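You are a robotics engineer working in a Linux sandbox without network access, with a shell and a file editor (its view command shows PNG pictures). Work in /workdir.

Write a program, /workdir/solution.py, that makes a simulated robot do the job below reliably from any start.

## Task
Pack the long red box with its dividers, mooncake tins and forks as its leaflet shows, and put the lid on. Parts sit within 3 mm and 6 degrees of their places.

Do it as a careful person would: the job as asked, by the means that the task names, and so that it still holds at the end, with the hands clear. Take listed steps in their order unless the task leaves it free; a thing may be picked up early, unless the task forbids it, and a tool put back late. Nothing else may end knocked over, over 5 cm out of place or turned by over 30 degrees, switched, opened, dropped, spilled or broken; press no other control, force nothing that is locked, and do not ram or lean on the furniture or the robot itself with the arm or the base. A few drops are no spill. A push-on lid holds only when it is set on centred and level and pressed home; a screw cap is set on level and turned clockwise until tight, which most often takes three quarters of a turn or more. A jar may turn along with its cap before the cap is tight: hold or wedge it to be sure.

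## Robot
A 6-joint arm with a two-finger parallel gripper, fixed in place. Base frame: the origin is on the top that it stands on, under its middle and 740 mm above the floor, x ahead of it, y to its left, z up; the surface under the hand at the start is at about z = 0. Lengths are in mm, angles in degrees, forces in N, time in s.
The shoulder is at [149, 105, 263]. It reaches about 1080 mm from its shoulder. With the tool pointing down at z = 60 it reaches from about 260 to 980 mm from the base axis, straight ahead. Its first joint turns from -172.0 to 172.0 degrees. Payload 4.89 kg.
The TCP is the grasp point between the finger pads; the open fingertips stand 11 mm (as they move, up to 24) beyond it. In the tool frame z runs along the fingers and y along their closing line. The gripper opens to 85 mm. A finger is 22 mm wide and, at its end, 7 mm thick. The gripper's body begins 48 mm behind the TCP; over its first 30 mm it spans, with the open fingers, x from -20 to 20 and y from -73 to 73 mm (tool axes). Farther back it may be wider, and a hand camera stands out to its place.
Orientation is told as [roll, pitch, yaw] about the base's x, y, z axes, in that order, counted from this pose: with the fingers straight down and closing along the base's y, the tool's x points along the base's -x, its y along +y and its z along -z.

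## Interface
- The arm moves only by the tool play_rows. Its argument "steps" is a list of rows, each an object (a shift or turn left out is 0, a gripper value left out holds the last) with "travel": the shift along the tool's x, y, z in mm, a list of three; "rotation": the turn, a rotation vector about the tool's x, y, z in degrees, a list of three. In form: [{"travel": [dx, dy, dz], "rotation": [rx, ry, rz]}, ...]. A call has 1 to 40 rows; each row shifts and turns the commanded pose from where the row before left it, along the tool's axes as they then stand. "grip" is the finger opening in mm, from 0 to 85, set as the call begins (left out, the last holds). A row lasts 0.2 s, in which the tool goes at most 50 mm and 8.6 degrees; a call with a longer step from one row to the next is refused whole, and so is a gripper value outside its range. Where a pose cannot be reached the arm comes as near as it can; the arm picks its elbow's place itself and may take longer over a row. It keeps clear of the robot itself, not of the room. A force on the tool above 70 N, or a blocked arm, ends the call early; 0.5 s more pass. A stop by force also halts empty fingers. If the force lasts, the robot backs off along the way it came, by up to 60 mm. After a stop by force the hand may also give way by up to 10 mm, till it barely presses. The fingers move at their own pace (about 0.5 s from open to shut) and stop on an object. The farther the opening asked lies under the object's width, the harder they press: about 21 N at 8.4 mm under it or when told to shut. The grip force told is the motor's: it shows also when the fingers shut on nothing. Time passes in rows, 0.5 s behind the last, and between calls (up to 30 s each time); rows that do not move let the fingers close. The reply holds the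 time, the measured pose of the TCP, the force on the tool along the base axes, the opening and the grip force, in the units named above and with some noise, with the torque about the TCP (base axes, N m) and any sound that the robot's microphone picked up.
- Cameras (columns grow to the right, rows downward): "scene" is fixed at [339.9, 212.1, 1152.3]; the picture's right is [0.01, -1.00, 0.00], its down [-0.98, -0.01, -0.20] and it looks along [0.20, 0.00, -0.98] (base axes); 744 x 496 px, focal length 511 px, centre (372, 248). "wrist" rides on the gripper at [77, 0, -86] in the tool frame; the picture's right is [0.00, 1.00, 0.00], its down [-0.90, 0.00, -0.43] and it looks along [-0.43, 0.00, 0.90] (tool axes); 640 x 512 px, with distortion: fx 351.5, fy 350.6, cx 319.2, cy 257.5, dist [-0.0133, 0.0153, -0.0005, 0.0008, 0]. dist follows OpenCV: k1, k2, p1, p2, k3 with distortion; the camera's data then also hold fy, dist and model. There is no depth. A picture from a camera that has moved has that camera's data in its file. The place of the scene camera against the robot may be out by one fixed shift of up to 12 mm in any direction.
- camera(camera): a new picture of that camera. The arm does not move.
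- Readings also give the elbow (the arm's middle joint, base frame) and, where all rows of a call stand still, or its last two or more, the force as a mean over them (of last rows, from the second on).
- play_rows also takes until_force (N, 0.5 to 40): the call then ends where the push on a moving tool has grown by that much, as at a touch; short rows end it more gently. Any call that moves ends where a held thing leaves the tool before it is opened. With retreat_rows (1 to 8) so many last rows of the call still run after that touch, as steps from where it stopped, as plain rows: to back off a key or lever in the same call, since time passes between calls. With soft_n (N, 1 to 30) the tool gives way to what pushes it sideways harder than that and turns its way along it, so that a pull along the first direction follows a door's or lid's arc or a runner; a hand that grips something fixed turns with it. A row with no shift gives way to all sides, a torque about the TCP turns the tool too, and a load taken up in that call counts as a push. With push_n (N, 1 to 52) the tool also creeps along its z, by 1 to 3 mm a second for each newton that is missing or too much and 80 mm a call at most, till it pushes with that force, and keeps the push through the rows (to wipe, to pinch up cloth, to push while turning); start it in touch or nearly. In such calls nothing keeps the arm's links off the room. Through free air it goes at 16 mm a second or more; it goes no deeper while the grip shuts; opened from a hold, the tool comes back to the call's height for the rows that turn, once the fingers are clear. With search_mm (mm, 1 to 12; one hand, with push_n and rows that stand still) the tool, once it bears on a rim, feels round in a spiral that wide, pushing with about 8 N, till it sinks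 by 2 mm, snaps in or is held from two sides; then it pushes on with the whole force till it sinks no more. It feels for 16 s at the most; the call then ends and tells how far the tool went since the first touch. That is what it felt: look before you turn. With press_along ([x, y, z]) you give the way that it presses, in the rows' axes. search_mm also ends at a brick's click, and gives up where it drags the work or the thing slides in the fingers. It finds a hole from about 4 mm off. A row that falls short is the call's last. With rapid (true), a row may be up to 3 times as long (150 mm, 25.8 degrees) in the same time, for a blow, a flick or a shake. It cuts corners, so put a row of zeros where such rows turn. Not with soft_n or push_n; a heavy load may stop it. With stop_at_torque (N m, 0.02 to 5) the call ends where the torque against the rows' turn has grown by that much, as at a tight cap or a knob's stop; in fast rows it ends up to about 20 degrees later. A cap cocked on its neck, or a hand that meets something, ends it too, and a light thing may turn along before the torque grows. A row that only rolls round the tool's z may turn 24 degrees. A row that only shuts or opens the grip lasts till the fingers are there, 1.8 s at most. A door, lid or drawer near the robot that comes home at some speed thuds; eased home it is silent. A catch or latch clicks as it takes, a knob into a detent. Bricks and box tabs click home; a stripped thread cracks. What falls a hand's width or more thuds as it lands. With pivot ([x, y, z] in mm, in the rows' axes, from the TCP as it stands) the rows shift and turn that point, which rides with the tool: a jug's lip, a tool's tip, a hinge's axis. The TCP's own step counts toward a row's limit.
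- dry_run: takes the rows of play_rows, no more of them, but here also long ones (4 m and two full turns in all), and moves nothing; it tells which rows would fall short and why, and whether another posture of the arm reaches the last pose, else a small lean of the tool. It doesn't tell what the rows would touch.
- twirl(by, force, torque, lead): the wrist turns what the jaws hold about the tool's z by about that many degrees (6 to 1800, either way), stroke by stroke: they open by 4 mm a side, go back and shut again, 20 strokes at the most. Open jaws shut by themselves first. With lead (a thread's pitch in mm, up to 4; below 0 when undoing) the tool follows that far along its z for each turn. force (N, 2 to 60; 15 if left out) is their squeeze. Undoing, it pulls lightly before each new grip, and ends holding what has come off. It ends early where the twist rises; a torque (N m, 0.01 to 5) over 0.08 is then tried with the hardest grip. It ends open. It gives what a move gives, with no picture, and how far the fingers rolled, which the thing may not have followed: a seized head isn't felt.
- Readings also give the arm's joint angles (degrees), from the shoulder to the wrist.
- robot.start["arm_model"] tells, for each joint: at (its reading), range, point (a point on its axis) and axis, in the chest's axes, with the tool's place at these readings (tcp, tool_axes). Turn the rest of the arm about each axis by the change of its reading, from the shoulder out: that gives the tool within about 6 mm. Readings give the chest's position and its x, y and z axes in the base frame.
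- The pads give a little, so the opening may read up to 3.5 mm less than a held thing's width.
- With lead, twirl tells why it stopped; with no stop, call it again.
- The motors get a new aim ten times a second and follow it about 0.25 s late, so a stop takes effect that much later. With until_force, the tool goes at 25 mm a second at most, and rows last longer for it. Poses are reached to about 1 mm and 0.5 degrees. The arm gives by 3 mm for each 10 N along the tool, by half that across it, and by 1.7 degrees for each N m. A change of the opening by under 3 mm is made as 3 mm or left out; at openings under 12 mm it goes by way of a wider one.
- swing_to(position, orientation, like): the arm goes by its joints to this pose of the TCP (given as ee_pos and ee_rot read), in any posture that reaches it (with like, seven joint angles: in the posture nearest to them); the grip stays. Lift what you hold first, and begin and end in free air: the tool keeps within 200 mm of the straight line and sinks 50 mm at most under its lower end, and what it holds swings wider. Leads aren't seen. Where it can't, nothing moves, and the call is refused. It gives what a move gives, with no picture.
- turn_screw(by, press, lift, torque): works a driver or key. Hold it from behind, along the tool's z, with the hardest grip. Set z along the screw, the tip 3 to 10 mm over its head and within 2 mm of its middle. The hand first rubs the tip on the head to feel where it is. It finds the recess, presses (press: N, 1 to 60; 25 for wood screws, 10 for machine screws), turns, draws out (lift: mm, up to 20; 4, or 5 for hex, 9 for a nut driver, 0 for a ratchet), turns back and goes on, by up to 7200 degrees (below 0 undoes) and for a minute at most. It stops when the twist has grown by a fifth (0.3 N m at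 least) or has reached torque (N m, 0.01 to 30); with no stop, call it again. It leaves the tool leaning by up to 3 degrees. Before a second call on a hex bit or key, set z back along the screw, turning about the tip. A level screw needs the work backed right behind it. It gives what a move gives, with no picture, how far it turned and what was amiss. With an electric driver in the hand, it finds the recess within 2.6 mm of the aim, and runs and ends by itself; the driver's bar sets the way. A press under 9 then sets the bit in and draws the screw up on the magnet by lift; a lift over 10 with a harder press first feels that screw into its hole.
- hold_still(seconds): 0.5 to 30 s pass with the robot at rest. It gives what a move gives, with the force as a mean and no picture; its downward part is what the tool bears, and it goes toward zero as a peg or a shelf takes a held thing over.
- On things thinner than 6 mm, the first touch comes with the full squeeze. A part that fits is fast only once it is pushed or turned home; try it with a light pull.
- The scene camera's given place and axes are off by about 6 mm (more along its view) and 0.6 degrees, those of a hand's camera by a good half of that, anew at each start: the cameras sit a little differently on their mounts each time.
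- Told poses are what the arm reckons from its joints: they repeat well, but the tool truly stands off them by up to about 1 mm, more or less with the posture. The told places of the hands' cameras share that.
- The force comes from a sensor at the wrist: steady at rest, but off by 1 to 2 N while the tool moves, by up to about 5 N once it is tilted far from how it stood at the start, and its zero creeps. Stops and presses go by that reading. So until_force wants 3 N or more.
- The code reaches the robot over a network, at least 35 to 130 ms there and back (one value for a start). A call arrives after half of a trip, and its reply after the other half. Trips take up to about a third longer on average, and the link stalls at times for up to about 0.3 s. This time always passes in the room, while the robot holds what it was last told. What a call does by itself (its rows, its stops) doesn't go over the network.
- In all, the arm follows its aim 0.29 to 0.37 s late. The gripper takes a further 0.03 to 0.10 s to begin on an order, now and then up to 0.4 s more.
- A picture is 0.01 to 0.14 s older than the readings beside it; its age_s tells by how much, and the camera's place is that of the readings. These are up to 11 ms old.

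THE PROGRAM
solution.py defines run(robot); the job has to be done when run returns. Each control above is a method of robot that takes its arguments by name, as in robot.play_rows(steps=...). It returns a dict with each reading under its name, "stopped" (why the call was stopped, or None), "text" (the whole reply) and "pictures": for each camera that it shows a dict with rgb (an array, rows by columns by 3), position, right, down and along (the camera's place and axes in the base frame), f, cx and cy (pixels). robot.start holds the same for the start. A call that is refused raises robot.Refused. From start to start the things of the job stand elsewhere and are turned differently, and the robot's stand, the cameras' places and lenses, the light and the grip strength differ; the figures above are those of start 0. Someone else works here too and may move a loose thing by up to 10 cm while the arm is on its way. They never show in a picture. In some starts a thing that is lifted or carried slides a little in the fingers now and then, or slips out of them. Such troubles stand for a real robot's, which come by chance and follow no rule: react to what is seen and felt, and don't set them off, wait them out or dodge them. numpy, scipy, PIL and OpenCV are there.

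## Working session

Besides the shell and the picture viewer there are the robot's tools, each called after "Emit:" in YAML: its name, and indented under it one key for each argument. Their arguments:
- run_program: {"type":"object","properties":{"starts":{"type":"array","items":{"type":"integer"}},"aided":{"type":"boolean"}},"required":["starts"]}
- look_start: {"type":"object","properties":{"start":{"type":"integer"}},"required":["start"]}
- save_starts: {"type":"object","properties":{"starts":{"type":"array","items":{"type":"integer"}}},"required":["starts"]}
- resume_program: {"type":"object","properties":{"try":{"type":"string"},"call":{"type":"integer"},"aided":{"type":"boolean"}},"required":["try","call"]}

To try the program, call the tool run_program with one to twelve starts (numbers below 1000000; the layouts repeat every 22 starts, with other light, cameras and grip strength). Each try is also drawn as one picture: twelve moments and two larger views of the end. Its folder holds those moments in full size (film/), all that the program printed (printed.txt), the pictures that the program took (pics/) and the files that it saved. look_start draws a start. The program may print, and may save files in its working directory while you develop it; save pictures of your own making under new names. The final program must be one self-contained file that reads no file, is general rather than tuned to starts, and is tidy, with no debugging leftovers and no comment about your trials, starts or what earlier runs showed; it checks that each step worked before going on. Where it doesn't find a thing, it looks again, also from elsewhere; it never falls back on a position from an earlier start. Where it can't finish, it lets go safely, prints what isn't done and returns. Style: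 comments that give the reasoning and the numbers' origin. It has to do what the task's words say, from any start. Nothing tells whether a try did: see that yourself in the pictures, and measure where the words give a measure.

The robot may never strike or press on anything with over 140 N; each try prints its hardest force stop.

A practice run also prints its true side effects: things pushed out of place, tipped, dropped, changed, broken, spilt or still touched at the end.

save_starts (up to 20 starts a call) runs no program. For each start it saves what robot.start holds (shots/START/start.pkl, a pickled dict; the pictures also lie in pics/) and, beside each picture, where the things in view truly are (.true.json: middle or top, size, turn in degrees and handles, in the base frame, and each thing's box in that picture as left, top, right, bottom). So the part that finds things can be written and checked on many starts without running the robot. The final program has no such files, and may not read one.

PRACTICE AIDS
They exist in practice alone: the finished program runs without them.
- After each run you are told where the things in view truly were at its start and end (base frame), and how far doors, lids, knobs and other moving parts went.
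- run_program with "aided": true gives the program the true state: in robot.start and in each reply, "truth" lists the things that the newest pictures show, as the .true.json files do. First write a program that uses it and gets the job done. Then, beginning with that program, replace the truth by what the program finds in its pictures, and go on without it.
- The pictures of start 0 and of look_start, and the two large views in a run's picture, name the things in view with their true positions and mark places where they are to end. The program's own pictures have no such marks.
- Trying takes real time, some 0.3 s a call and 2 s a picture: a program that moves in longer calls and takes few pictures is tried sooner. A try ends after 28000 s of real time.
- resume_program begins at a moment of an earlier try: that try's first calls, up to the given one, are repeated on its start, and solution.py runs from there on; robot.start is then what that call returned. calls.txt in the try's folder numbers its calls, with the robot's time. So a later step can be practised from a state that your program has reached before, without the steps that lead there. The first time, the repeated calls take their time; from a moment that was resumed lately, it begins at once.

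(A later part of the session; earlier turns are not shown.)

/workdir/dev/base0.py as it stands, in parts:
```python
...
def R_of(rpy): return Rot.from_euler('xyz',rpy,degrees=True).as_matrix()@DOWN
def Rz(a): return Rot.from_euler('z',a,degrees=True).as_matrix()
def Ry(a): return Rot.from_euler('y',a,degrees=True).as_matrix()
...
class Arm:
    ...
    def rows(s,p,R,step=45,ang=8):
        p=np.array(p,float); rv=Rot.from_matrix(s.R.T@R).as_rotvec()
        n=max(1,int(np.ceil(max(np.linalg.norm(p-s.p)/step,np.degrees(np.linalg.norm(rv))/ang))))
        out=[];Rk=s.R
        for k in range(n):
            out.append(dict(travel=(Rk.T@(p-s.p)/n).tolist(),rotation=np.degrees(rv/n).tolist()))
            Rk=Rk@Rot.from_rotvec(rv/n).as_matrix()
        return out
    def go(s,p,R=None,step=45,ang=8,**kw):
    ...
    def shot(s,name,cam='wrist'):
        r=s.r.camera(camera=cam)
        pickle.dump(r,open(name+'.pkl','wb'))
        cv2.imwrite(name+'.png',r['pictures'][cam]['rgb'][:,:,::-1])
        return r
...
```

Emit:
run_program:
  starts: [0]
  aided: true

```text
start 0: the program ran to its end; ended at 52 s after 47 calls; force stops 0; side effects: none; picture: runs/004_start0/film.png
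truly, at the start (base frame, mm): long red box middle [455.0, 213.0, 17.0], turned -139.0 degrees; long gold divider middle [324.0, -121.0, 18.0], turned -36.0 degrees; short gold divider middle [243.0, -106.0, 18.0], turned -36.0 degrees; short gold divider middle [365.0, -193.0, 18.0], turned -36.0 degrees; short gold divider middle [345.0, -222.0, 18.0], turned -36.0 degrees; fork carton middle [355.0, -6.0, 19.0], turned -84.0 degrees; red mooncake tin middle [719.0, 235.0, 21.0], turned 99.0 degrees; red mooncake tin middle [758.0, 329.0, 21.0], turned 136.0 degrees; gold mooncake tin middle [555.0, 477.0, 21.0], turned 153.0 degrees; gold mooncake tin middle [742.0, 489.0, 21.0], turned -62.0 degrees; green mooncake tin middle [935.0, 323.0, 21.0], turned 33.0 degrees; green mooncake tin middle [822.0, 285.0, 21.0], turned 153.0 degrees; blue mooncake tin middle [804.0, 170.0, 21.0], turned 85.0 degrees; blue mooncake tin middle [1013.0, 226.0, 21.0], turned 84.0 degrees; long red lid middle [588.0, -30.0, 32.0], turned -142.0 degrees; gift set leaflet middle [758.0, -169.0, 133.0], turned -133.0 degrees
truly, at the end (base frame, mm): long red box middle [455.0, 213.0, 17.0], turned -139.0 degrees; long gold divider middle [324.0, -121.0, 18.0], turned -36.0 degrees; short gold divider middle [243.0, -106.0, 18.0], turned -36.0 degrees; short gold divider middle [365.0, -193.0, 18.0], turned -36.0 degrees; short gold divider middle [345.0, -222.0, 18.0], turned -36.0 degrees; fork carton middle [355.0, -6.0, 19.0], turned -84.0 degrees; red mooncake tin middle [719.0, 235.0, 21.0], turned 99.0 degrees; red mooncake tin middle [758.0, 329.0, 21.0], turned 136.0 degrees; gold mooncake tin middle [555.0, 477.0, 21.0], turned 153.0 degrees; gold mooncake tin middle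 [742.0, 489.0, 21.0], turned -62.0 degrees; green mooncake tin middle [935.0, 323.0, 21.0], turned 33.0 degrees; green mooncake tin middle [822.0, 285.0, 21.0], turned 153.0 degrees; blue mooncake tin middle [804.0, 170.0, 21.0], turned 85.0 degrees; blue mooncake tin middle [1013.0, 226.0, 21.0], turned 84.0 degrees; long red lid middle [588.0, -30.0, 32.0], turned -142.0 degrees; divider holder middle [300.0, -155.0, 7.0], turned -126.0 degrees
 position: [0.0, -0.0, 263.0] | chest axes: [[1.0, 0.0, 0.0], [0.0, 1.0, 0.0], [0.0, 0.0, 1.0]] []
go [ 330.6 -162.9  180. ] time_s: 42.0 | ee_pos: [330.9, -162.6, 180.6] | ee_rot: [0.3, 0.2, -36.0] | wrist_force: [-0.2, 0.3, 0.0] | torque: [-0.04, -0.02, 0.01] | opening: 85.3 | grip_force: 0.0 | joint angles: [-56.3, -15.9, 0.0, 145.3, 129.0, 89.8, -20.3] | elbow: [1.0, 101.1, 671.8] | joints allow a turn about the tool's z of: [190.0, -150.0] | chest position: [0.0, -0.0, 263.0] | chest axes: [[1.0, 0.0, 0.0], [0.0, 1.0, 0.0], [0.0, 0.0, 1.0]] []
go [ 306.4 -145.3  130. ] time_s: 45.1 | ee_pos: [307.0, -144.9, 129.6] | ee_rot: [0.0, 0.0, -126.2] | wrist_force: [-0.1, 0.2, 0.2] | torque: [-0.04, -0.01, 0.02] | opening: 85.3 | grip_force: 0.1 | joint angles: [-58.3, -12.5, 0.0, 153.8, 141.3, 90.0, 67.9] | elbow: [17.9, 82.0, 678.1] | joints allow a turn about the tool's z of: [100.0, -240.0] | chest position: [0.0, -0.0, 263.0] | chest axes: [[1.0, 0.0, 0.0], [0.0, 1.0, 0.0], [0.0, 0.0, 1.0]] []
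go [255.6 -96.   70. ] time_s: 46.3 | ee_pos: [288.6, -127.9, 108.1] | ee_rot: [0.0, 0.0, -126.0] | wrist_force: [0.0, 0.2, 0.3] | torque: [-0.02, 0.01, 0.02] | opening: 85.3 | grip_force: 0.2 | joint angles: [-60.0, -12.2, 0.0, 159.0, 146.8, 90.0, 66.0] | elbow: [21.1, 80.9, 678.1] | out of reach, approached as far as the arm can: row 2 (row 2: the arm would meet the robot's body; short by 28.0 mm and 0.0 degrees) | joints allow a turn about the tool's z of: [100.0, -240.0] | chest position: [0.0, -0.0, 263.0] | chest axes: [[1.0, 0.0, 0.0], [0.0, 1.0, 0.0], [0.0, 0.0, 1.0]] []
go [ 368.9 -178.3   70. ] time_s: 47.8 | ee_pos: [367.9, -177.1, 70.1] | ee_rot: [-0.1, 0.0, -126.1] | wrist_force: [-0.4, 0.1, 0.2] | torque: [-0.01, -0.04, 0.01] | opening: 85.3 | grip_force: 0.0 | joint angles: [-52.0, 12.2, 0.0, 146.9, 159.0, 90.1, 74.1] | elbow: [121.1, -66.0, 678.0] | joints allow a turn about the tool's z of: [100.0, -250.0] | chest position: [0.0, -0.0, 263.0] | chest axes: [[1.0, 0.0, 0.0], [0.0, 1.0, 0.0], [0.0, 0.0, 1.0]] []
go [450   0 250] time_s: 51.8 | ee_pos: [449.9, 0.3, 249.9] | ee_rot: [0.1, -0.2, -0.1] | wrist_force: [-0.2, -0.3, -0.4] | torque: [0.04, -0.02, 0.01] | opening: 85.3 | grip_force: 0.0 | joint angles: [-20.2, -10.6, 0.0, 129.5, 119.0, 89.8, -20.1] | elbow: [-11.1, 34.0, 681.1] | joints allow a turn about the tool's z of: [190.0, -150.0] | chest position: [0.0, -0.0, 263.0] | chest axes: [[1.0, 0.0, 0.0], [0.0, 1.0, 0.0], [0.0, 0.0, 1.0]] []
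```

```bash
cd /workdir/runs/004_start0; ls . film pics | head -100 | tr '\n' ' '; grep -c . printed.txt; grep -E "reach|stopp" printed.txt | cut -c1-600; head -5 calls.txt | cut -c1-200
cat > /workdir/dev/mont.py <<'EOF'
import sys,cv2,numpy as np
# usage: mont.py out cols scale files...
out,cols,sc=sys.argv[1],int(sys.argv[2]),float(sys.argv[3])
ims=[]
for f in sys.argv[4:]:
    rot=f.endswith('@'); f=f.rstrip('@')
    im=cv2.imread(f)
    if rot: im=im[::-1,::-1].copy()
    im=cv2.resize(im,None,fx=sc,fy=sc,interpolation=cv2.INTER_CUBIC if sc>1 else cv2.INTER_AREA)
    cv2.putText(im,f.split('/')[-1][:24],(3,14),0,.5,(255,255,0),1); ims.append(im)
h=max(i.shape[0] for i in ims);w=max(i.shape[1] for i in ims)
ims=[np.pad(i,((0,h-i.shape[0]),(0,w-i.shape[1]),(0,0))) for i in ims]
while len(ims)%cols: ims.append(np.zeros((h,w,3),np.uint8))
cv2.imwrite(out,np.vstack([np.hstack(ims[k:k+cols]) for k in range(0,len(ims),cols)]))
EOF
python3 /workdir/dev/mont.py /tmp/a.png 3 1 leaf{0,1,2,3,4,5,6,7,8}.png@
```

```text
.: box0.pkl box0.png box1.pkl box1.png box2.pkl box2.png box3.pkl box3.png box4.pkl box4.png box5.pkl box5.png box6.pkl box6.png box7.pkl box7.png calls.txt div0.pkl div0.png div1.pkl div1.png div2.pkl div2.png div3.pkl div3.png film film.png leaf0.pkl leaf0.png leaf1.pkl leaf1.png leaf2.pkl leaf2.png leaf3.pkl leaf3.png leaf4.pkl leaf4.png leaf5.pkl leaf5.png leaf6.pkl leaf6.png leaf7.pkl leaf7.png leaf8.pkl leaf8.png pics printed.txt scene.pkl scene.png solution.py  film: 00_0s.png 01_5s.png 02_11s.png 03_17s.png 04_24s.png 05_30s.png 06_30s.png 07_37s.png 08_42s.png 09_48s.png 10_52s.png 11_52s.png  pics: 000_scene.json 000_scene.png 000_wrist.json 000_wrist.png 003_wrist.json 003_wrist.png 006_wrist.json 006_wrist.png 008_wrist.json 008_wrist.png 010_wrist.json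 010_wrist.png 012_wrist.json 012_wrist.png 015_wrist.json 015_wrist.png 017_wrist.json 017_wrist.png 019_wrist.json 019_wrist.png 022_wrist.json 022_wrist.png 026_wrist.json 026_wrist.png 028_wrist.json 028_wrist.png 030_wrist.json 030_wrist.png 033_wrist.json 033_wrist.png 035_wrist.json 035_wrist.png 037_wrist.json 26
go [255.6 -96.   70. ] time_s: 46.3 | ee_pos: [288.6, -127.9, 108.1] | ee_rot: [0.0, 0.0, -126.0] | wrist_force: [0.0, 0.2, 0.3] | torque: [-0.02, 0.01, 0.02] | opening: 85.3 | grip_force: 0.2 | joint angles: [-60.0, -12.2, 0.0, 159.0, 146.8, 90.0, 66.0] | elbow: [21.1, 80.9, 678.1] | out of reach, approached as far as the arm can: row 2 (row 2: the arm would meet the robot's body; short by 28.0 mm and 0.0 degrees) | joints allow a turn about the tool's z of: [100.0, -240.0] | chest position: [0.0, -0.0, 263.0] | chest axes: [[1.0, 0.0, 0.0], [0.0, 1.0, 0.0], [0.0, 0.0, 1.0]] []
1 1.2 s play_rows
2 3.3 s play_rows
3 3.4 s camera
4 5.1 s play_rows
5 5.1 s camera
```

View /tmp/a.png

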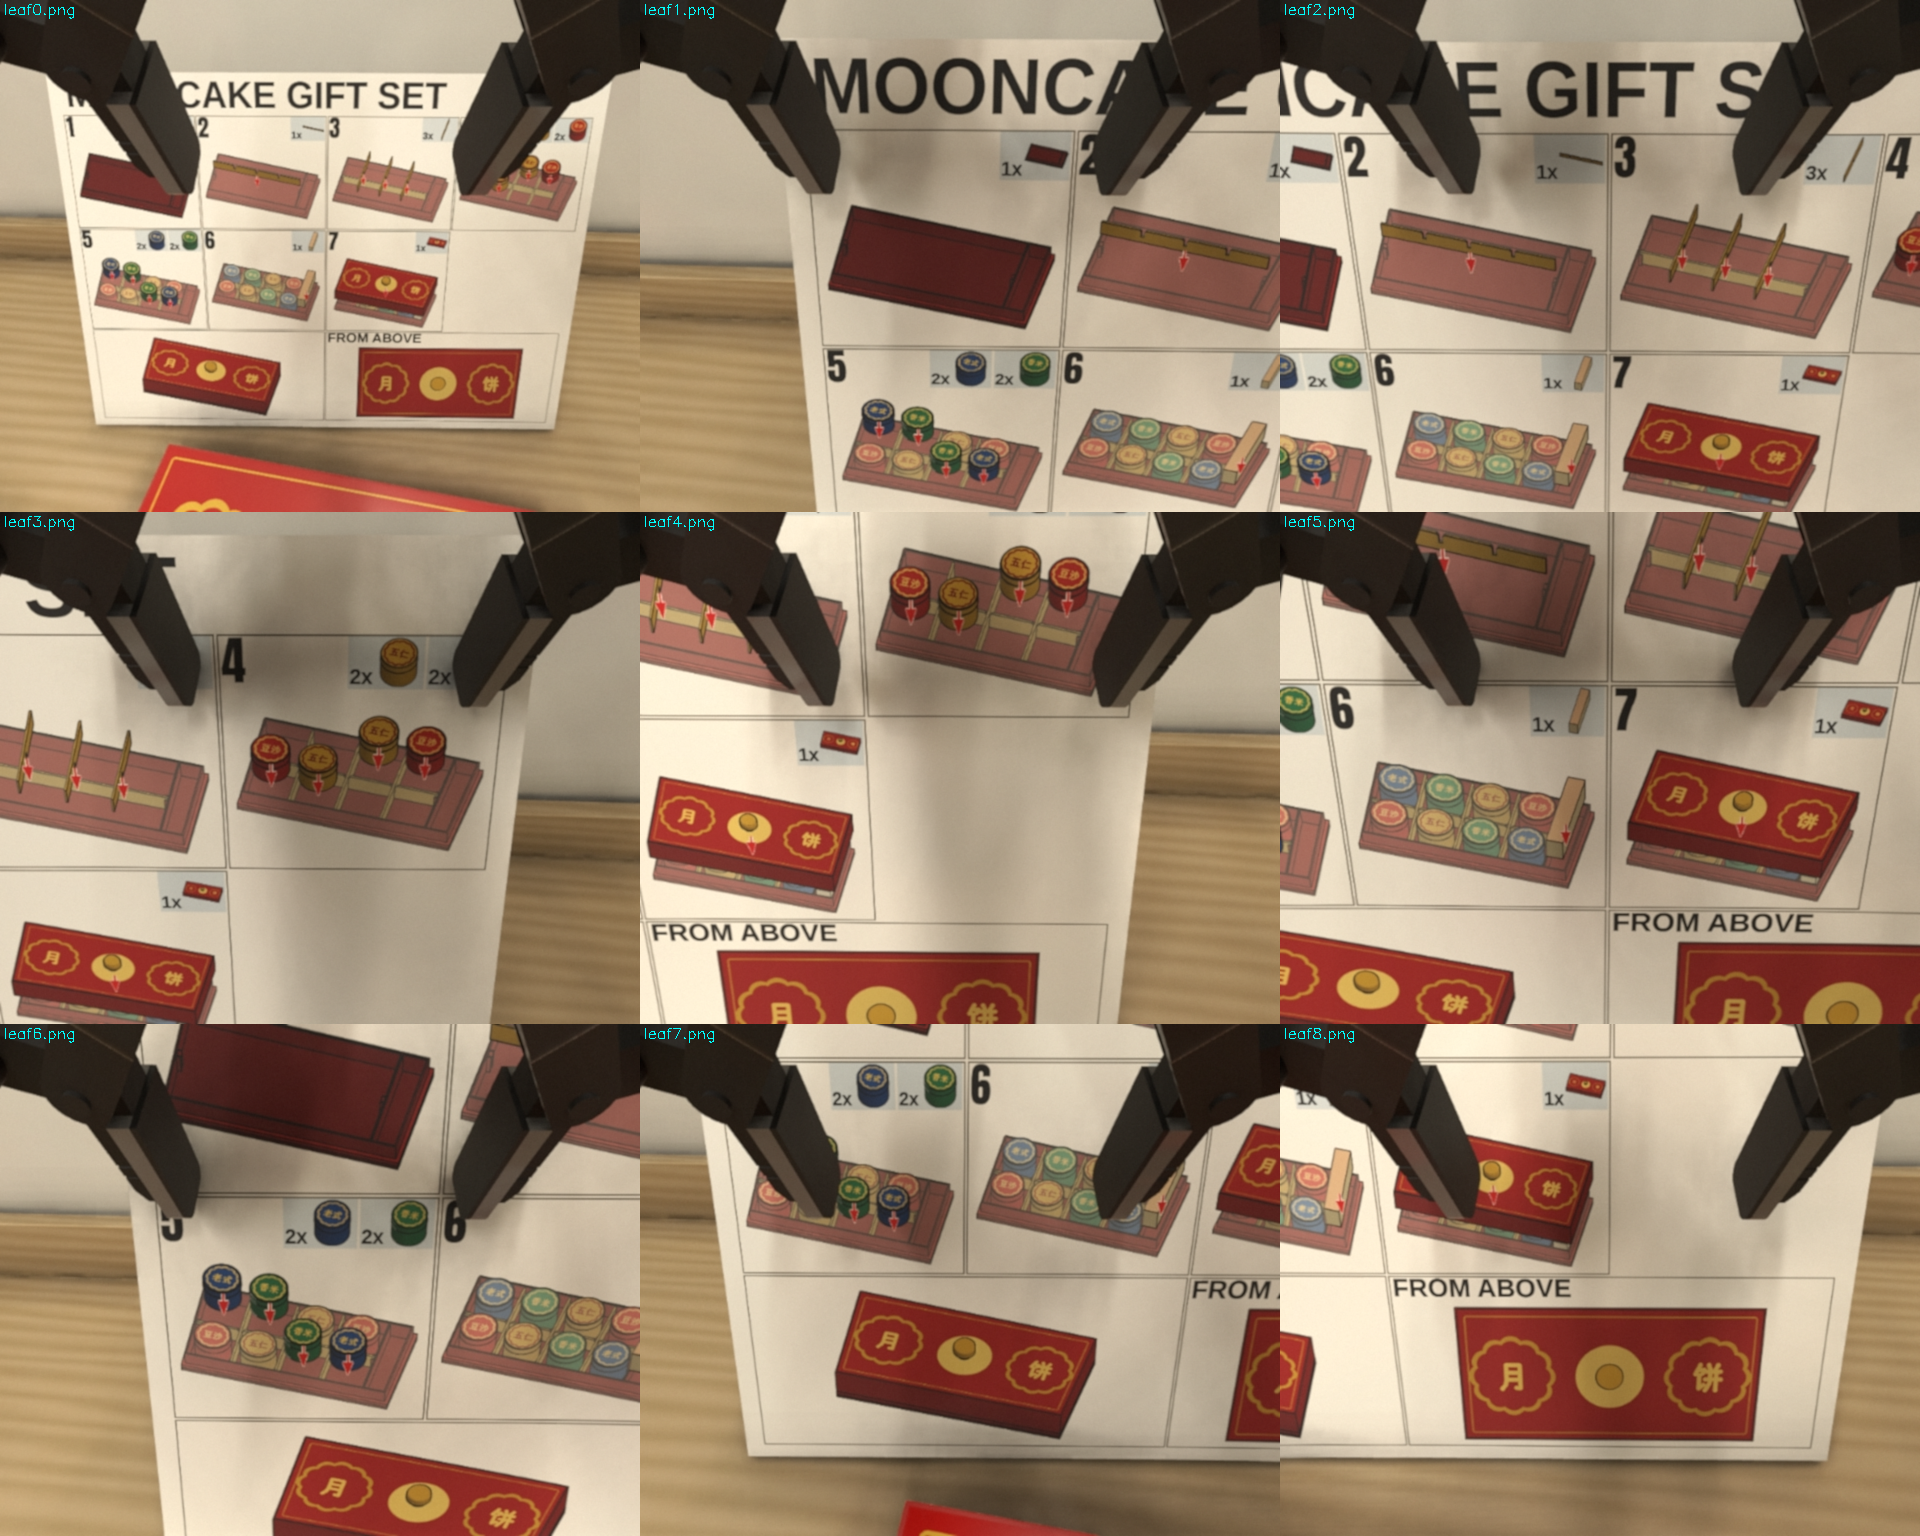

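```bash
cd /workdir/runs/004_start0; python3 /workdir/dev/mont.py /tmp/a.png 3 1 box{0,1,2,3,4,5,6,7}.png div0.png div1.png div2.png div3.png
```

```text
(no output)
```

View /tmp/a.png

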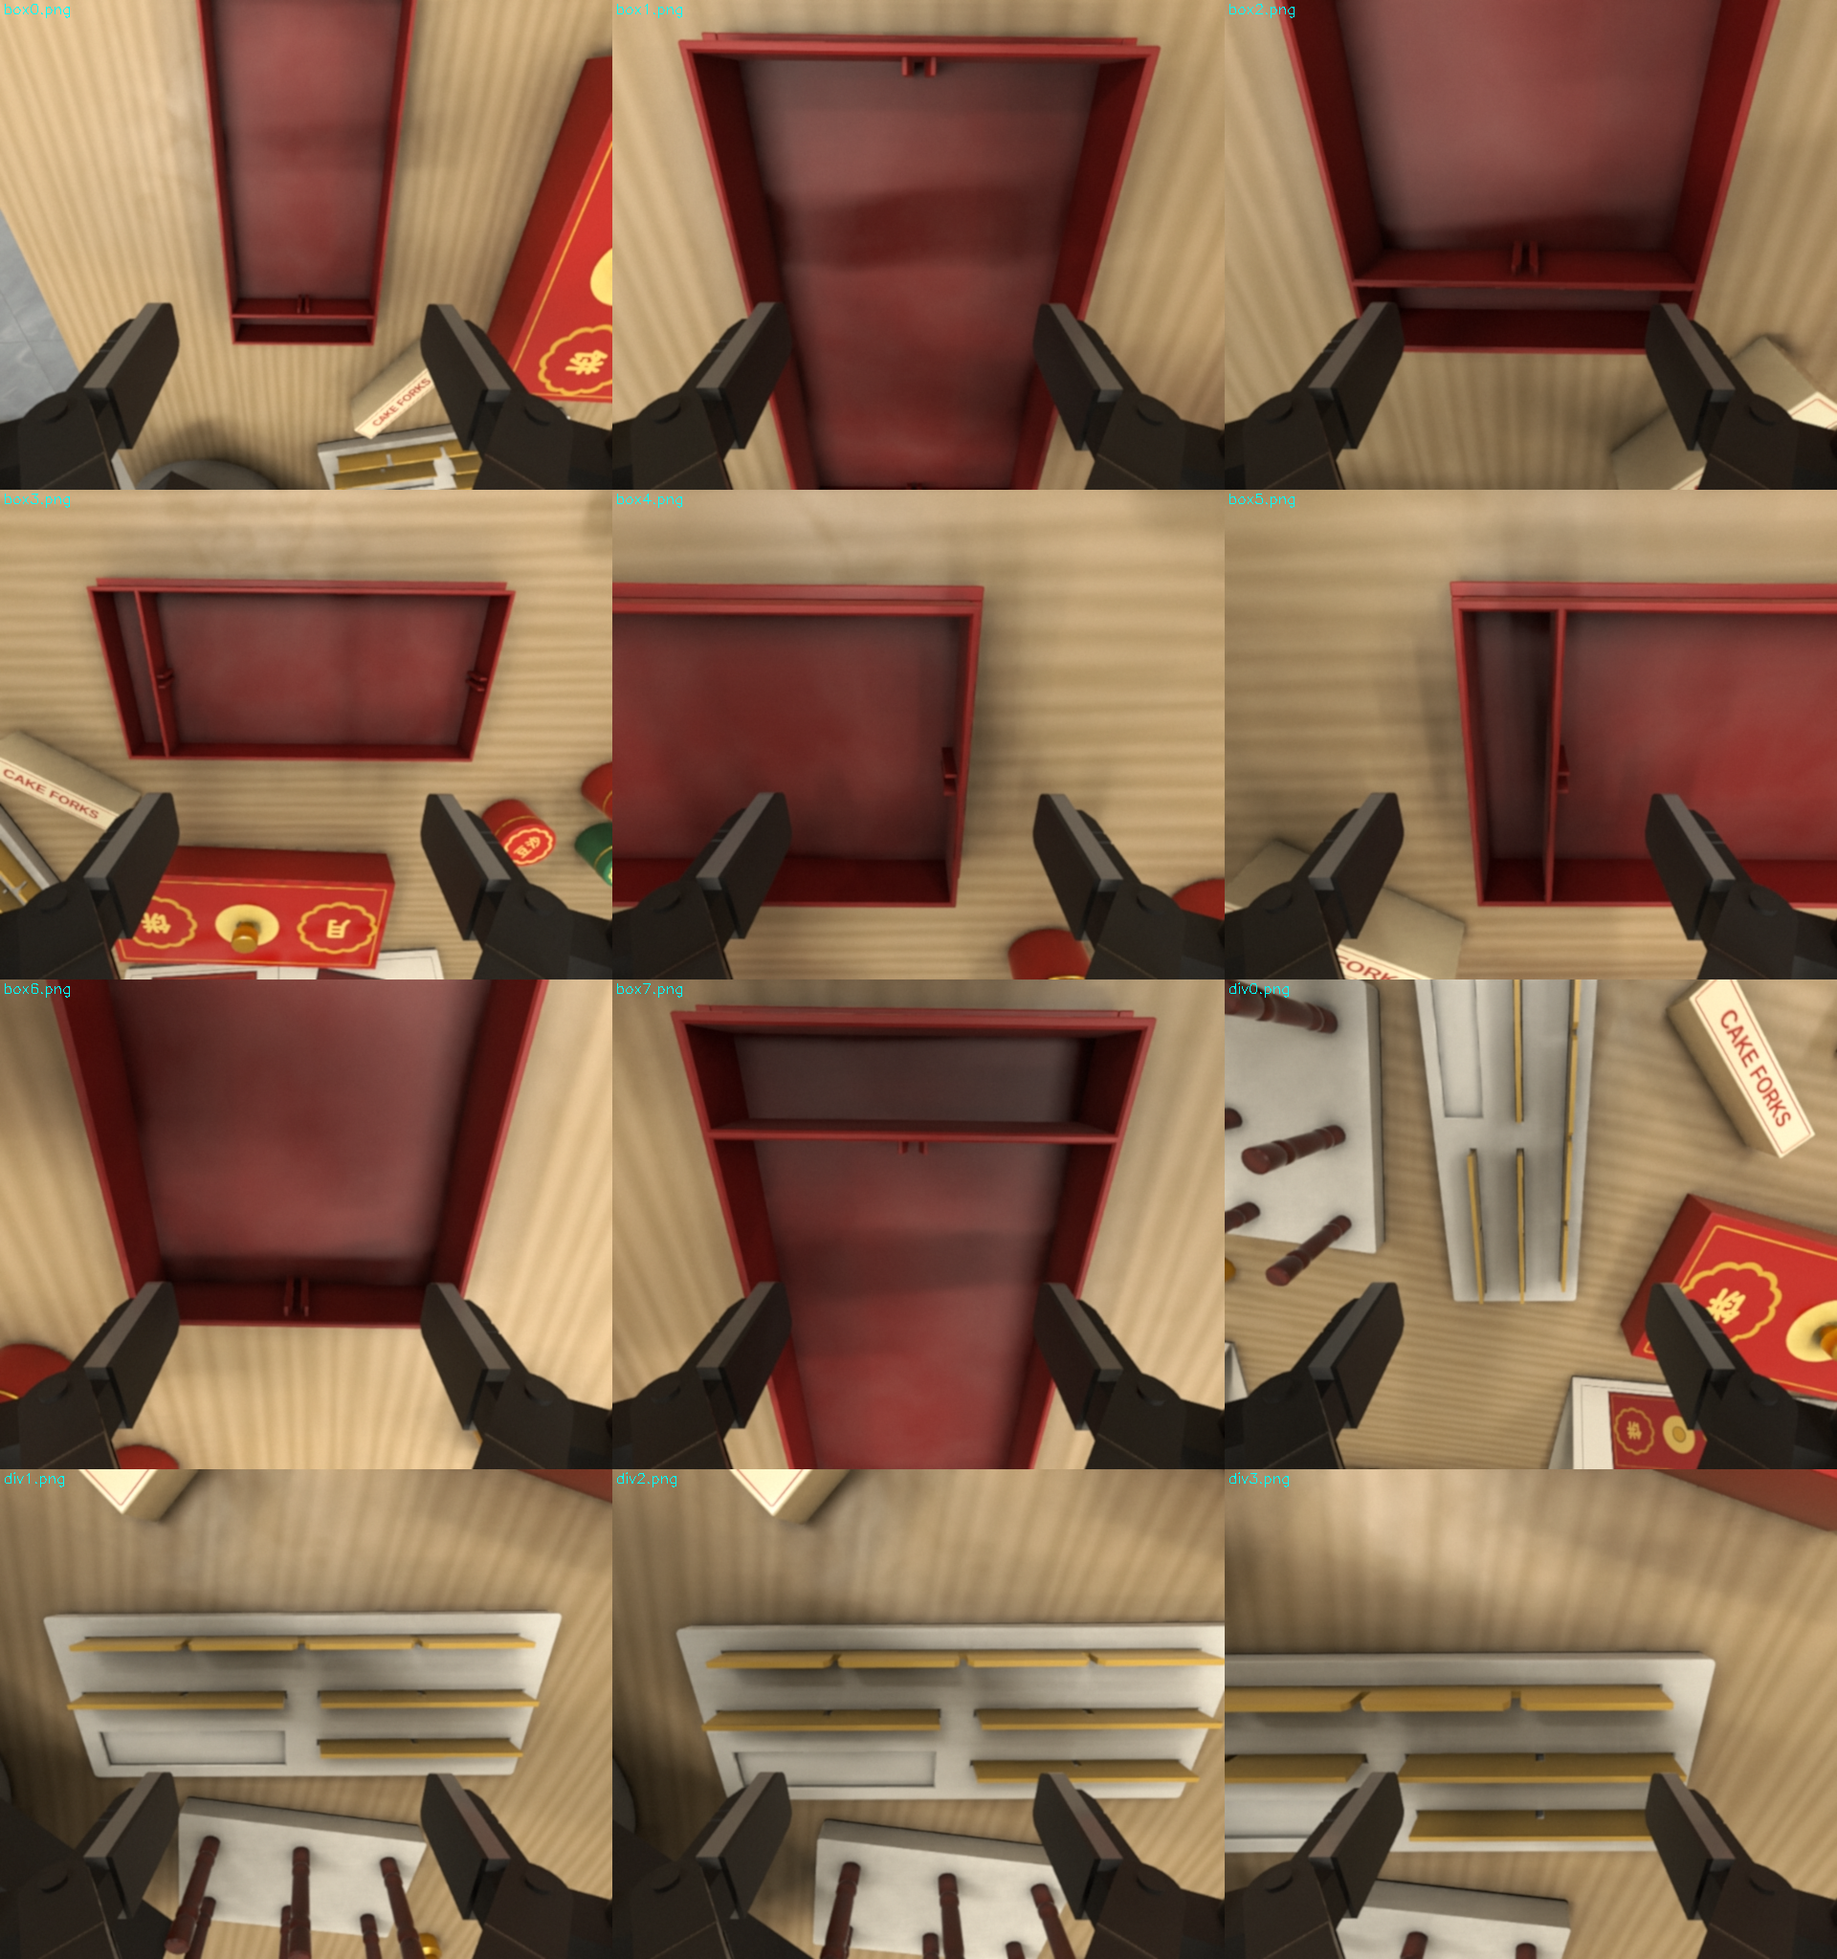

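```bash
cd /workdir/runs/004_start0; head -1 printed.txt | cut -c1-700; python3 -c "
import cv2,numpy as np
def c(f,x,y,w=110,h=80,s=5):
    im=cv2.imread(f)[y:y+h,x:x+w]; im=(255*(im/255.)**0.7).astype(np.uint8)
    return cv2.resize(im,None,fx=s,fy=s,interpolation=cv2.INTER_CUBIC)
r=[[c('box1.png',265,25),c('box2.png',260,235),c('box6.png',255,295)],[c('box7.png',260,135),c('box1.png',60,20),c('box5.png',300,250)],[c('div3.png',250,215),c('div3.png',90,215),c('div3.png',270,290)]]
cv2.imwrite('/tmp/a.png',np.vstack([np.hstack(x) for x in r]))
import pickle
print(pickle.load(open('box1.pkl','rb')).keys())
"
```

```text
{'long red box': [{'name': 'long red box', 'centre': [455.0, 213.0, 17.0], 'size': [302.0, 145.0, 34.0], 'yaw': -139.0, 'tilt': 0, 'foot_top_z': [0.0, 34.0]}], 'long gold divider': [{'name': 'long gold divider', 'centre': [324.0, -121.0, 18.0], 'size': [254.0, 3.0, 26.0], 'yaw': -36.0, 'tilt': 0, 'foot_top_z': [5.0, 31.0]}], 'short gold divider': [{'name': 'short gold divider', 'centre': [243.0, -106.0, 18.0], 'size': [128.0, 3.0, 26.0], 'yaw': -36.0, 'tilt': 0, 'foot_top_z': [5.0, 31.0]}, {'name': 'short gold divider', 'centre': [365.0, -193.0, 18.0], 'size': [128.0, 3.0, 26.0], 'yaw': -36.0, 'tilt': 0, 'foot_top_z': [5.0, 31.0]}, {'name': 'short gold divider', 'centre': [345.0, -222.0, 18.
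dict_keys(['stopped', 'text', 'taken', 'truth', 'pictures'])
```

View /tmp/a.png

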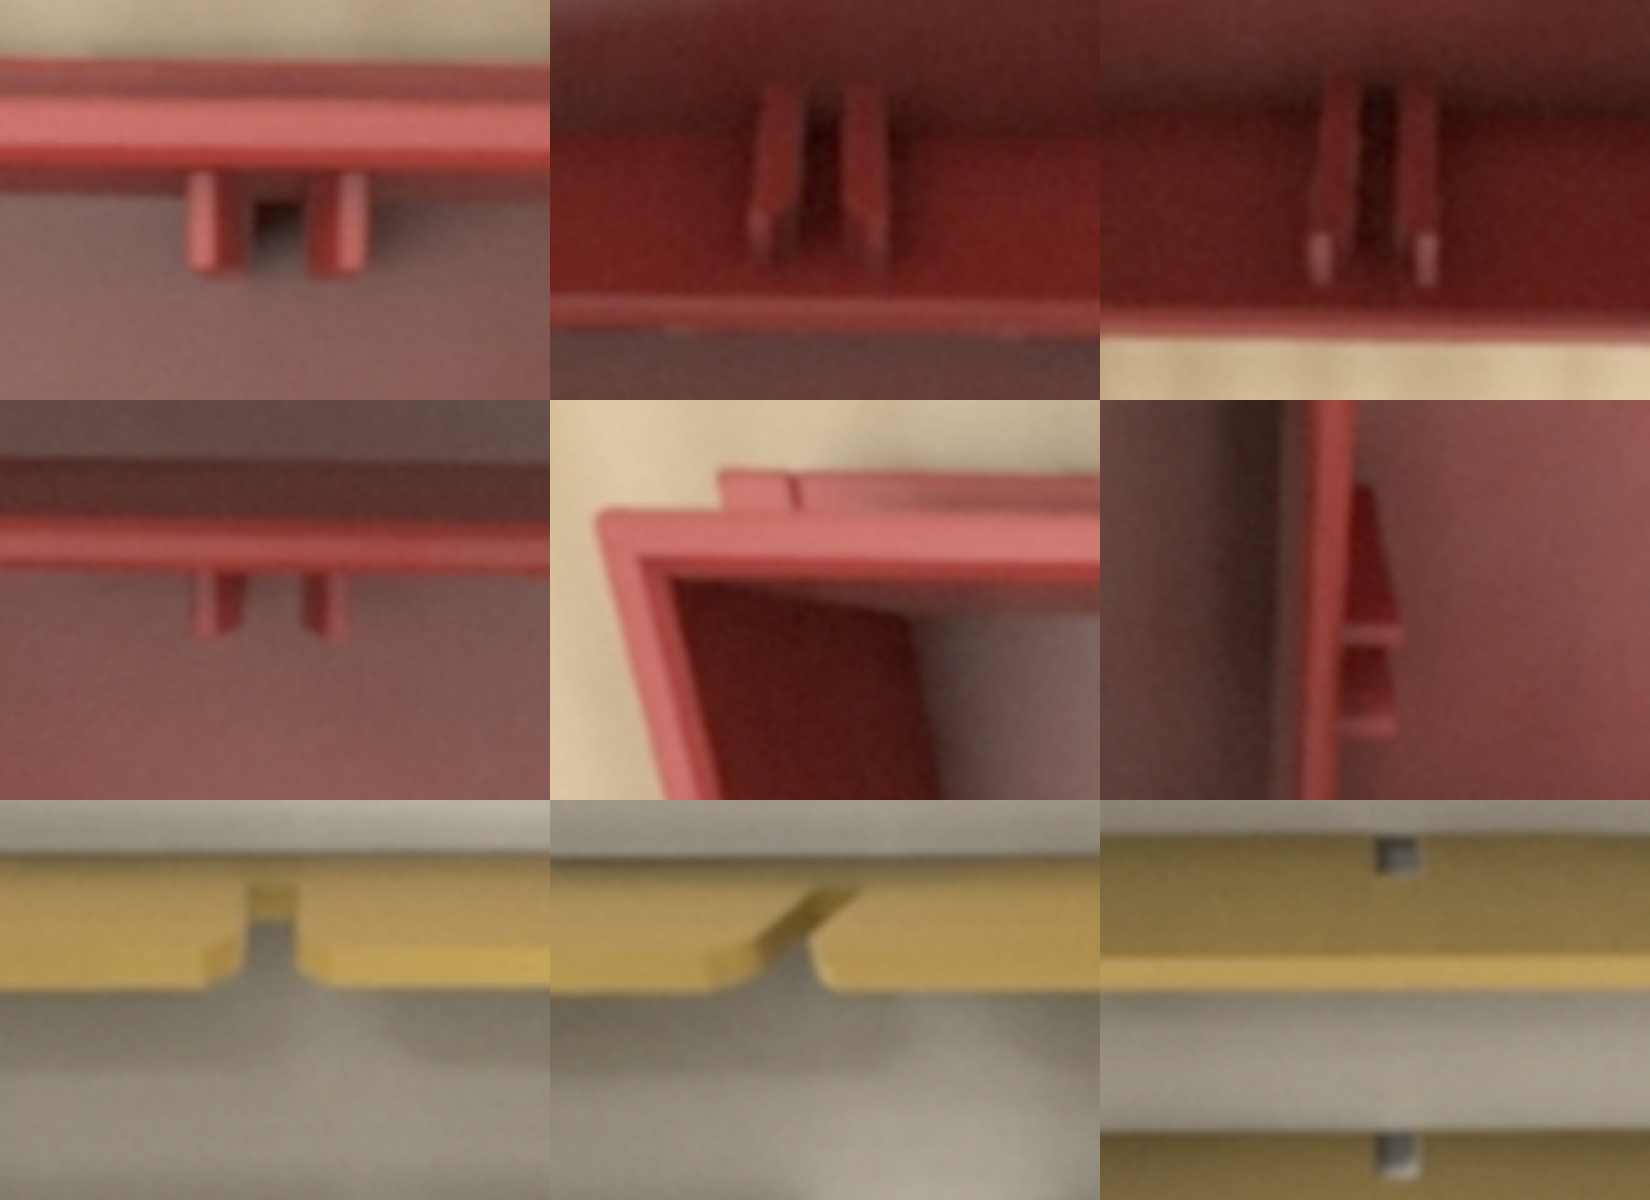

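```bash
cd /workdir/dev; cat > ex2.py <<'EOF'
def run(robot):
    a=Arm(robot); T={}
    for t in robot.start['truth']: T.setdefault(t['name'],[]).append(t)
    a.go([450,0,250],R_of([0,0,0]))
    def dry(poses):
        p,R=a.p,a.R; rows=[]
        for p1,R1 in poses:
            p1=np.array(p1,float)
            rows.append(dict(travel=(R.T@(p1-p)).tolist(),rotation=Rot.from_matrix(R.T@R1).as_rotvec(degrees=True).tolist())); p,R=p1,R1
        return robot.dry_run(steps=rows)
    print(dry([([400,0,100],a.R),([300,0,30],a.R)]))
    print(dry([([400,0,100],a.R),([200,0,30],a.R)]))
    print(dry([([400,0,100],a.R),([1050,0,30],a.R)]))
    import re
    for g in (85,20):
      robot.play_rows(steps=[{}],grip=g)
      for az in (-90,-60,-30,0,30,60,90):
        for yaw in (0,90,180):
          out=[]
          for z,lean in ((35,0),(120,0),(200,0),(35,15),(120,15),(35,30)):
            d=np.array([np.cos(np.radians(az)),np.sin(np.radians(az)),0])
            y=az+yaw-(10 if yaw==180 else 0) if yaw<180 else az-180+10
            R=Rz(az)@Ry(lean)@Rz(-az)@R_of([0,0,y])
            ps=[(d*450+[0,0,250],R_of([0,0,az])),(d*450+[0,0,z],R)]+[(d*r+[0,0,z],R) for r in range(380,90,-10)]
            t=dry(ps)['text']
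            m=re.search(r'row (\d+)[^;]*;',t)
            out.append((380-10*(int(m.group(1))-3)+10, m.group(0)[-12:]) if m else t[:50])
          print('grip',g,'az',az,'yaw',yaw,out)
    a.go([450,0,250],R_of([0,0,0]),grip=85)
    k=0
    for g in (85,60,51,40,24,12,0):
        r=robot.play_rows(steps=[{}],grip=g); print(g,r['opening'],r['grip_force'],r['time_s']); a.shot(f'g{g}')
    a.go([450,0,250],R_of([0,0,0]),grip=85)
    L=T['long red lid'][0]; c=np.array(L['centre'])
    for k,(yaw,z) in enumerate([(90,200),(90,110),(0,200),(180,130)]):
        p=c.copy();p[2]=z;y=(L['yaw']+yaw+180)%360-180
        a.go(p+[0,0,0],R_of([0,0,y])); a.shot(f'lid{k}')
    C=T['fork carton'][0]; c=np.array(C['centre'])
    for k,(yaw,z) in enumerate([(0,130),(90,110)]):
        p=c.copy();p[2]=z;y=(C['yaw']+yaw+180)%360-180
        a.go(p,R_of([0,0,y])); a.shot(f'cart{k}')
    a.go([450,100,200],R_of([0,0,0]))
    for col in ('red','gold','green','blue'):
        for k,t in enumerate(T[col+' mooncake tin']):
            c=np.array(t['centre']);
            if np.hypot(*c[:2])>900: continue
            c[2]=100
            a.go(c+[30,0,0],R_of([0,0,0])); a.shot(f'tin{col}{k}')
EOF
cat base0.py ex2.py | sed "s/print('go'.*/pass/" > ../solution.py
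```

```text
(no output)
```

Emit:
run_program:
  starts: [0]
  aided: true

```text
start 0: the program ran to its end; ended at 67 s after 299 calls; force stops 0; side effects: none; picture: runs/005_start0/film.png
truly, at the start (base frame, mm): long red box middle [455.0, 213.0, 17.0], turned -139.0 degrees; long gold divider middle [324.0, -121.0, 18.0], turned -36.0 degrees; short gold divider middle [243.0, -106.0, 18.0], turned -36.0 degrees; short gold divider middle [365.0, -193.0, 18.0], turned -36.0 degrees; short gold divider middle [345.0, -222.0, 18.0], turned -36.0 degrees; fork carton middle [355.0, -6.0, 19.0], turned -84.0 degrees; red mooncake tin middle [719.0, 235.0, 21.0], turned 99.0 degrees; red mooncake tin middle [758.0, 329.0, 21.0], turned 136.0 degrees; gold mooncake tin middle [555.0, 477.0, 21.0], turned 153.0 degrees; gold mooncake tin middle [742.0, 489.0, 21.0], turned -62.0 degrees; green mooncake tin middle [935.0, 323.0, 21.0], turned 33.0 degrees; green mooncake tin middle [822.0, 285.0, 21.0], turned 153.0 degrees; blue mooncake tin middle [804.0, 170.0, 21.0], turned 85.0 degrees; blue mooncake tin middle [1013.0, 226.0, 21.0], turned 84.0 degrees; long red lid middle [588.0, -30.0, 32.0], turned -142.0 degrees; gift set leaflet middle [758.0, -169.0, 133.0], turned -133.0 degrees
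truly, at the end (base frame, mm): long red box middle [455.0, 213.0, 17.0], turned -139.0 degrees; long gold divider middle [324.0, -121.0, 18.0], turned -36.0 degrees; short gold divider middle [243.0, -106.0, 18.0], turned -36.0 degrees; short gold divider middle [365.0, -193.0, 18.0], turned -36.0 degrees; short gold divider middle [345.0, -222.0, 18.0], turned -36.0 degrees; fork carton middle [355.0, -6.0, 19.0], turned -84.0 degrees; red mooncake tin middle [719.0, 235.0, 21.0], turned 99.0 degrees; red mooncake tin middle [758.0, 329.0, 21.0], turned 136.0 degrees; gold mooncake tin middle [555.0, 477.0, 21.0], turned 153.0 degrees; gold mooncake tin middle [742.0, 489.0, 21.0], turned -62.0 degrees; green mooncake tin middle [935.0, 323.0, 21.0], turned 33.0 degrees; green mooncake tin middle [822.0, 285.0, 21.0], turned 153.0 degrees; blue mooncake tin middle [804.0, 170.0, 21.0], turned 85.0 degrees; blue mooncake tin middle [1013.0, 226.0, 21.0], turned 84.0 degrees; long red lid middle [588.0, -30.0, 32.0], turned -142.0 degrees; gift set leaflet middle [758.0, -169.0, 133.0], turned -133.0 degrees
 0 [(330, "obot's body;"), (310, "obot's body;"), (250, "obot's body;"), (270, "obot's body;"), (230, "obot's body;"), (210, "obot's body;")]
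grip 20 az -30 yaw 90 [(330, "obot's body;"), (310, "obot's body;"), (240, "obot's body;"), (270, "obot's body;"), (230, "obot's body;"), (210, "obot's body;")]
grip 20 az -30 yaw 180 [(330, "obot's body;"), (310, "obot's body;"), (250, "obot's body;"), (270, "obot's body;"), (230, "obot's body;"), (210, "obot's body;")]
grip 20 az 0 yaw 0 [(340, "obot's body;"), (320, "obot's body;"), (250, "obot's body;"), (280, "obot's body;"), (240, "obot's body;"), (220, "obot's body;")]
grip 20 az 0 yaw 90 [(340, "obot's body;"), (320, "obot's body;"), (250, "obot's body;"), (280, "obot's body;"), (240, "obot's body;"), (220, "obot's body;")]
grip 20 az 0 yaw 180 [(340, "obot's body;"), (320, "obot's body;"), (260, "obot's body;"), (280, "obot's body;"), (240, "obot's body;"), (210, "obot's body;")]
grip 20 az 30 yaw 0 [(330, "obot's body;"), (310, "obot's body;"), (260, "obot's body;"), (270, "obot's body;"), (230, "obot's body;"), (200, "obot's body;")]
grip 20 az 30 yaw 90 [(330, "obot's body;"), (310, "obot's body;"), (250, "obot's body;"), (270, "obot's body;"), (230, "obot's body;"), (210, "obot's body;")]
grip 20 az 30 yaw 180 [(330, "obot's body;"), (310, "obot's body;"), (240, "obot's body;"), (270, "obot's body;"), (230, "obot's body;"), (200, "obot's body;")]
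grip 20 az 60 yaw 0 [(310, "obot's body;"), (280, "obot's body;"), (350, "obot's body;"), (240, "obot's body;"), (230, "obot's body;"), (180, "obot's body;")]
grip 20 az 60 yaw 90 [(310, "obot's body;"), (280, "obot's body;"), (350, "obot's body;"), (240, "obot's body;"), (230, "obot's body;"), (180, "obot's body;")]
grip 20 az 60 yaw 180 [(310, "obot's body;"), (280, "obot's body;"), (350, "obot's body;"), (240, "obot's body;"), (230, "obot's body;"), (180, "obot's body;")]
grip 20 az 90 yaw 0 [(410, "obot's body;"), (410, "obot's body;"), (410, "obot's body;"), (410, "obot's body;"), (410, "obot's body;"), (410, "obot's body;")]
grip 20 az 90 yaw 90 [(410, "obot's body;"), (410, "obot's body;"), (410, "obot's body;"), (410, "obot's body;"), (410, "obot's body;"), (410, "obot's body;")]
grip 20 az 90 yaw 180 [(410, "obot's body;"), (410, "obot's body;"), (410, "obot's body;"), (410, "obot's body;"), (410, "obot's body;"), (410, "obot's body;")]
85 85.3 0.1 27.5
60 60.5 0.0 28.7
51 51.1 0.1 29.9
40 40.3 0.0 31.0
24 24.5 0.1 32.2
12 11.9 0.1 33.4
0 0.0 16.4 34.3
```

```bash
cd /workdir/runs/005_start0; head -3 printed.txt | cut -c1-900; grep "grip 85" printed.txt | sed 's/, "obot.s body;"//g' | grep "yaw 0"; python3 /workdir/dev/mont.py /tmp/a.png 4 .75 g{51,24,12,0}.png lid{0,1,2,3}.png cart{0,1}.png tinred0.png tingold0.png
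```

```text
{'stopped': None, 'text': "would fall short: row 2 (row 2: the arm would meet the robot's body; short by 45.0 mm and 0.0 degrees; another posture of the arm reaches the last pose)", 'would fall short': "row 2 (row 2: the arm would meet the robot's body; short by 45.0 mm and 0.0 degrees; another posture of the arm reaches the last pose)", 'truth': [{'name': 'long red box', 'centre': [455.0, 213.0, 17.0], 'size': [302.0, 145.0, 34.0], 'yaw': -139.0, 'tilt': 0, 'foot_top_z': [0.0, 34.0]}, {'name': 'long gold divider', 'centre': [324.0, -121.0, 18.0], 'size': [254.0, 3.0, 26.0], 'yaw': -36.0, 'tilt': 0, 'foot_top_z': [5.0, 31.0]}, {'name': 'short gold divider', 'centre': [243.0, -106.0, 18.0], 'size': [128.0, 3.0, 26.0], 'yaw': -36.0, 'tilt': 0, 'foot_top_z': [5.0, 31.0]}, {'name': 'short gold divider', 'centre': [365.0, -193.0, 18.0], 'size': [128.0, 3.0, 26.0], 'yaw': -36.0, 'tilt': 0, 'fo
{'stopped': None, 'text': "would fall short: row 2 (row 2: the arm would meet the robot's body; short by 139.0 mm and 0.0 degrees; no clear posture reaches the last pose from here)", 'would fall short': "row 2 (row 2: the arm would meet the robot's body; short by 139.0 mm and 0.0 degrees; no clear posture reaches the last pose from here)", 'truth': [{'name': 'long red box', 'centre': [455.0, 213.0, 17.0], 'size': [302.0, 145.0, 34.0], 'yaw': -139.0, 'tilt': 0, 'foot_top_z': [0.0, 34.0]}, {'name': 'long gold divider', 'centre': [324.0, -121.0, 18.0], 'size': [254.0, 3.0, 26.0], 'yaw': -36.0, 'tilt': 0, 'foot_top_z': [5.0, 31.0]}, {'name': 'short gold divider', 'centre': [243.0, -106.0, 18.0], 'size': [128.0, 3.0, 26.0], 'yaw': -36.0, 'tilt': 0, 'foot_top_z': [5.0, 31.0]}, {'name': 'short gold divider', 'centre': [365.0, -193.0, 18.0], 'size': [128.0, 3.0, 26.0], 'yaw': -36.0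, 'tilt': 0, '
{'stopped': None, 'text': 'would fall short: row 2 (row 2: joint 3 at its end (1 is at the shoulder); short by 64.0 mm and 0.0 degrees; no clear posture reaches the last pose from here)', 'would fall short': 'row 2 (row 2: joint 3 at its end (1 is at the shoulder); short by 64.0 mm and 0.0 degrees; no clear posture reaches the last pose from here)', 'truth': [{'name': 'long red box', 'centre': [455.0, 213.0, 17.0], 'size': [302.0, 145.0, 34.0], 'yaw': -139.0, 'tilt': 0, 'foot_top_z': [0.0, 34.0]}, {'name': 'long gold divider', 'centre': [324.0, -121.0, 18.0], 'size': [254.0, 3.0, 26.0], 'yaw': -36.0, 'tilt': 0, 'foot_top_z': [5.0, 31.0]}, {'name': 'short gold divider', 'centre': [243.0, -106.0, 18.0], 'size': [128.0, 3.0, 26.0], 'yaw': -36.0, 'tilt': 0, 'foot_top_z': [5.0, 31.0]}, {'name': 'short gold divider', 'centre': [365.0, -193.0, 18.0], 'size': [128.0, 3.0, 26.0], 'yaw': -36.0, 't
grip 85 az -90 yaw 0 [(410), (410), (410), (410), (410), (410)]
grip 85 az -60 yaw 0 [(310), (280), (230), (270), (210), (250)]
grip 85 az -30 yaw 0 [(330), (310), (250), (270), (230), (210)]
grip 85 az 0 yaw 0 [(340), (320), (250), (280), (240), (220)]
grip 85 az 30 yaw 0 [(330), (310), (260), (270), (230), (200)]
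grip 85 az 60 yaw 0 [(310), (280), (350), (240), (230), (180)]
grip 85 az 90 yaw 0 [(410), (410), (410), (410), (410), (410)]
```

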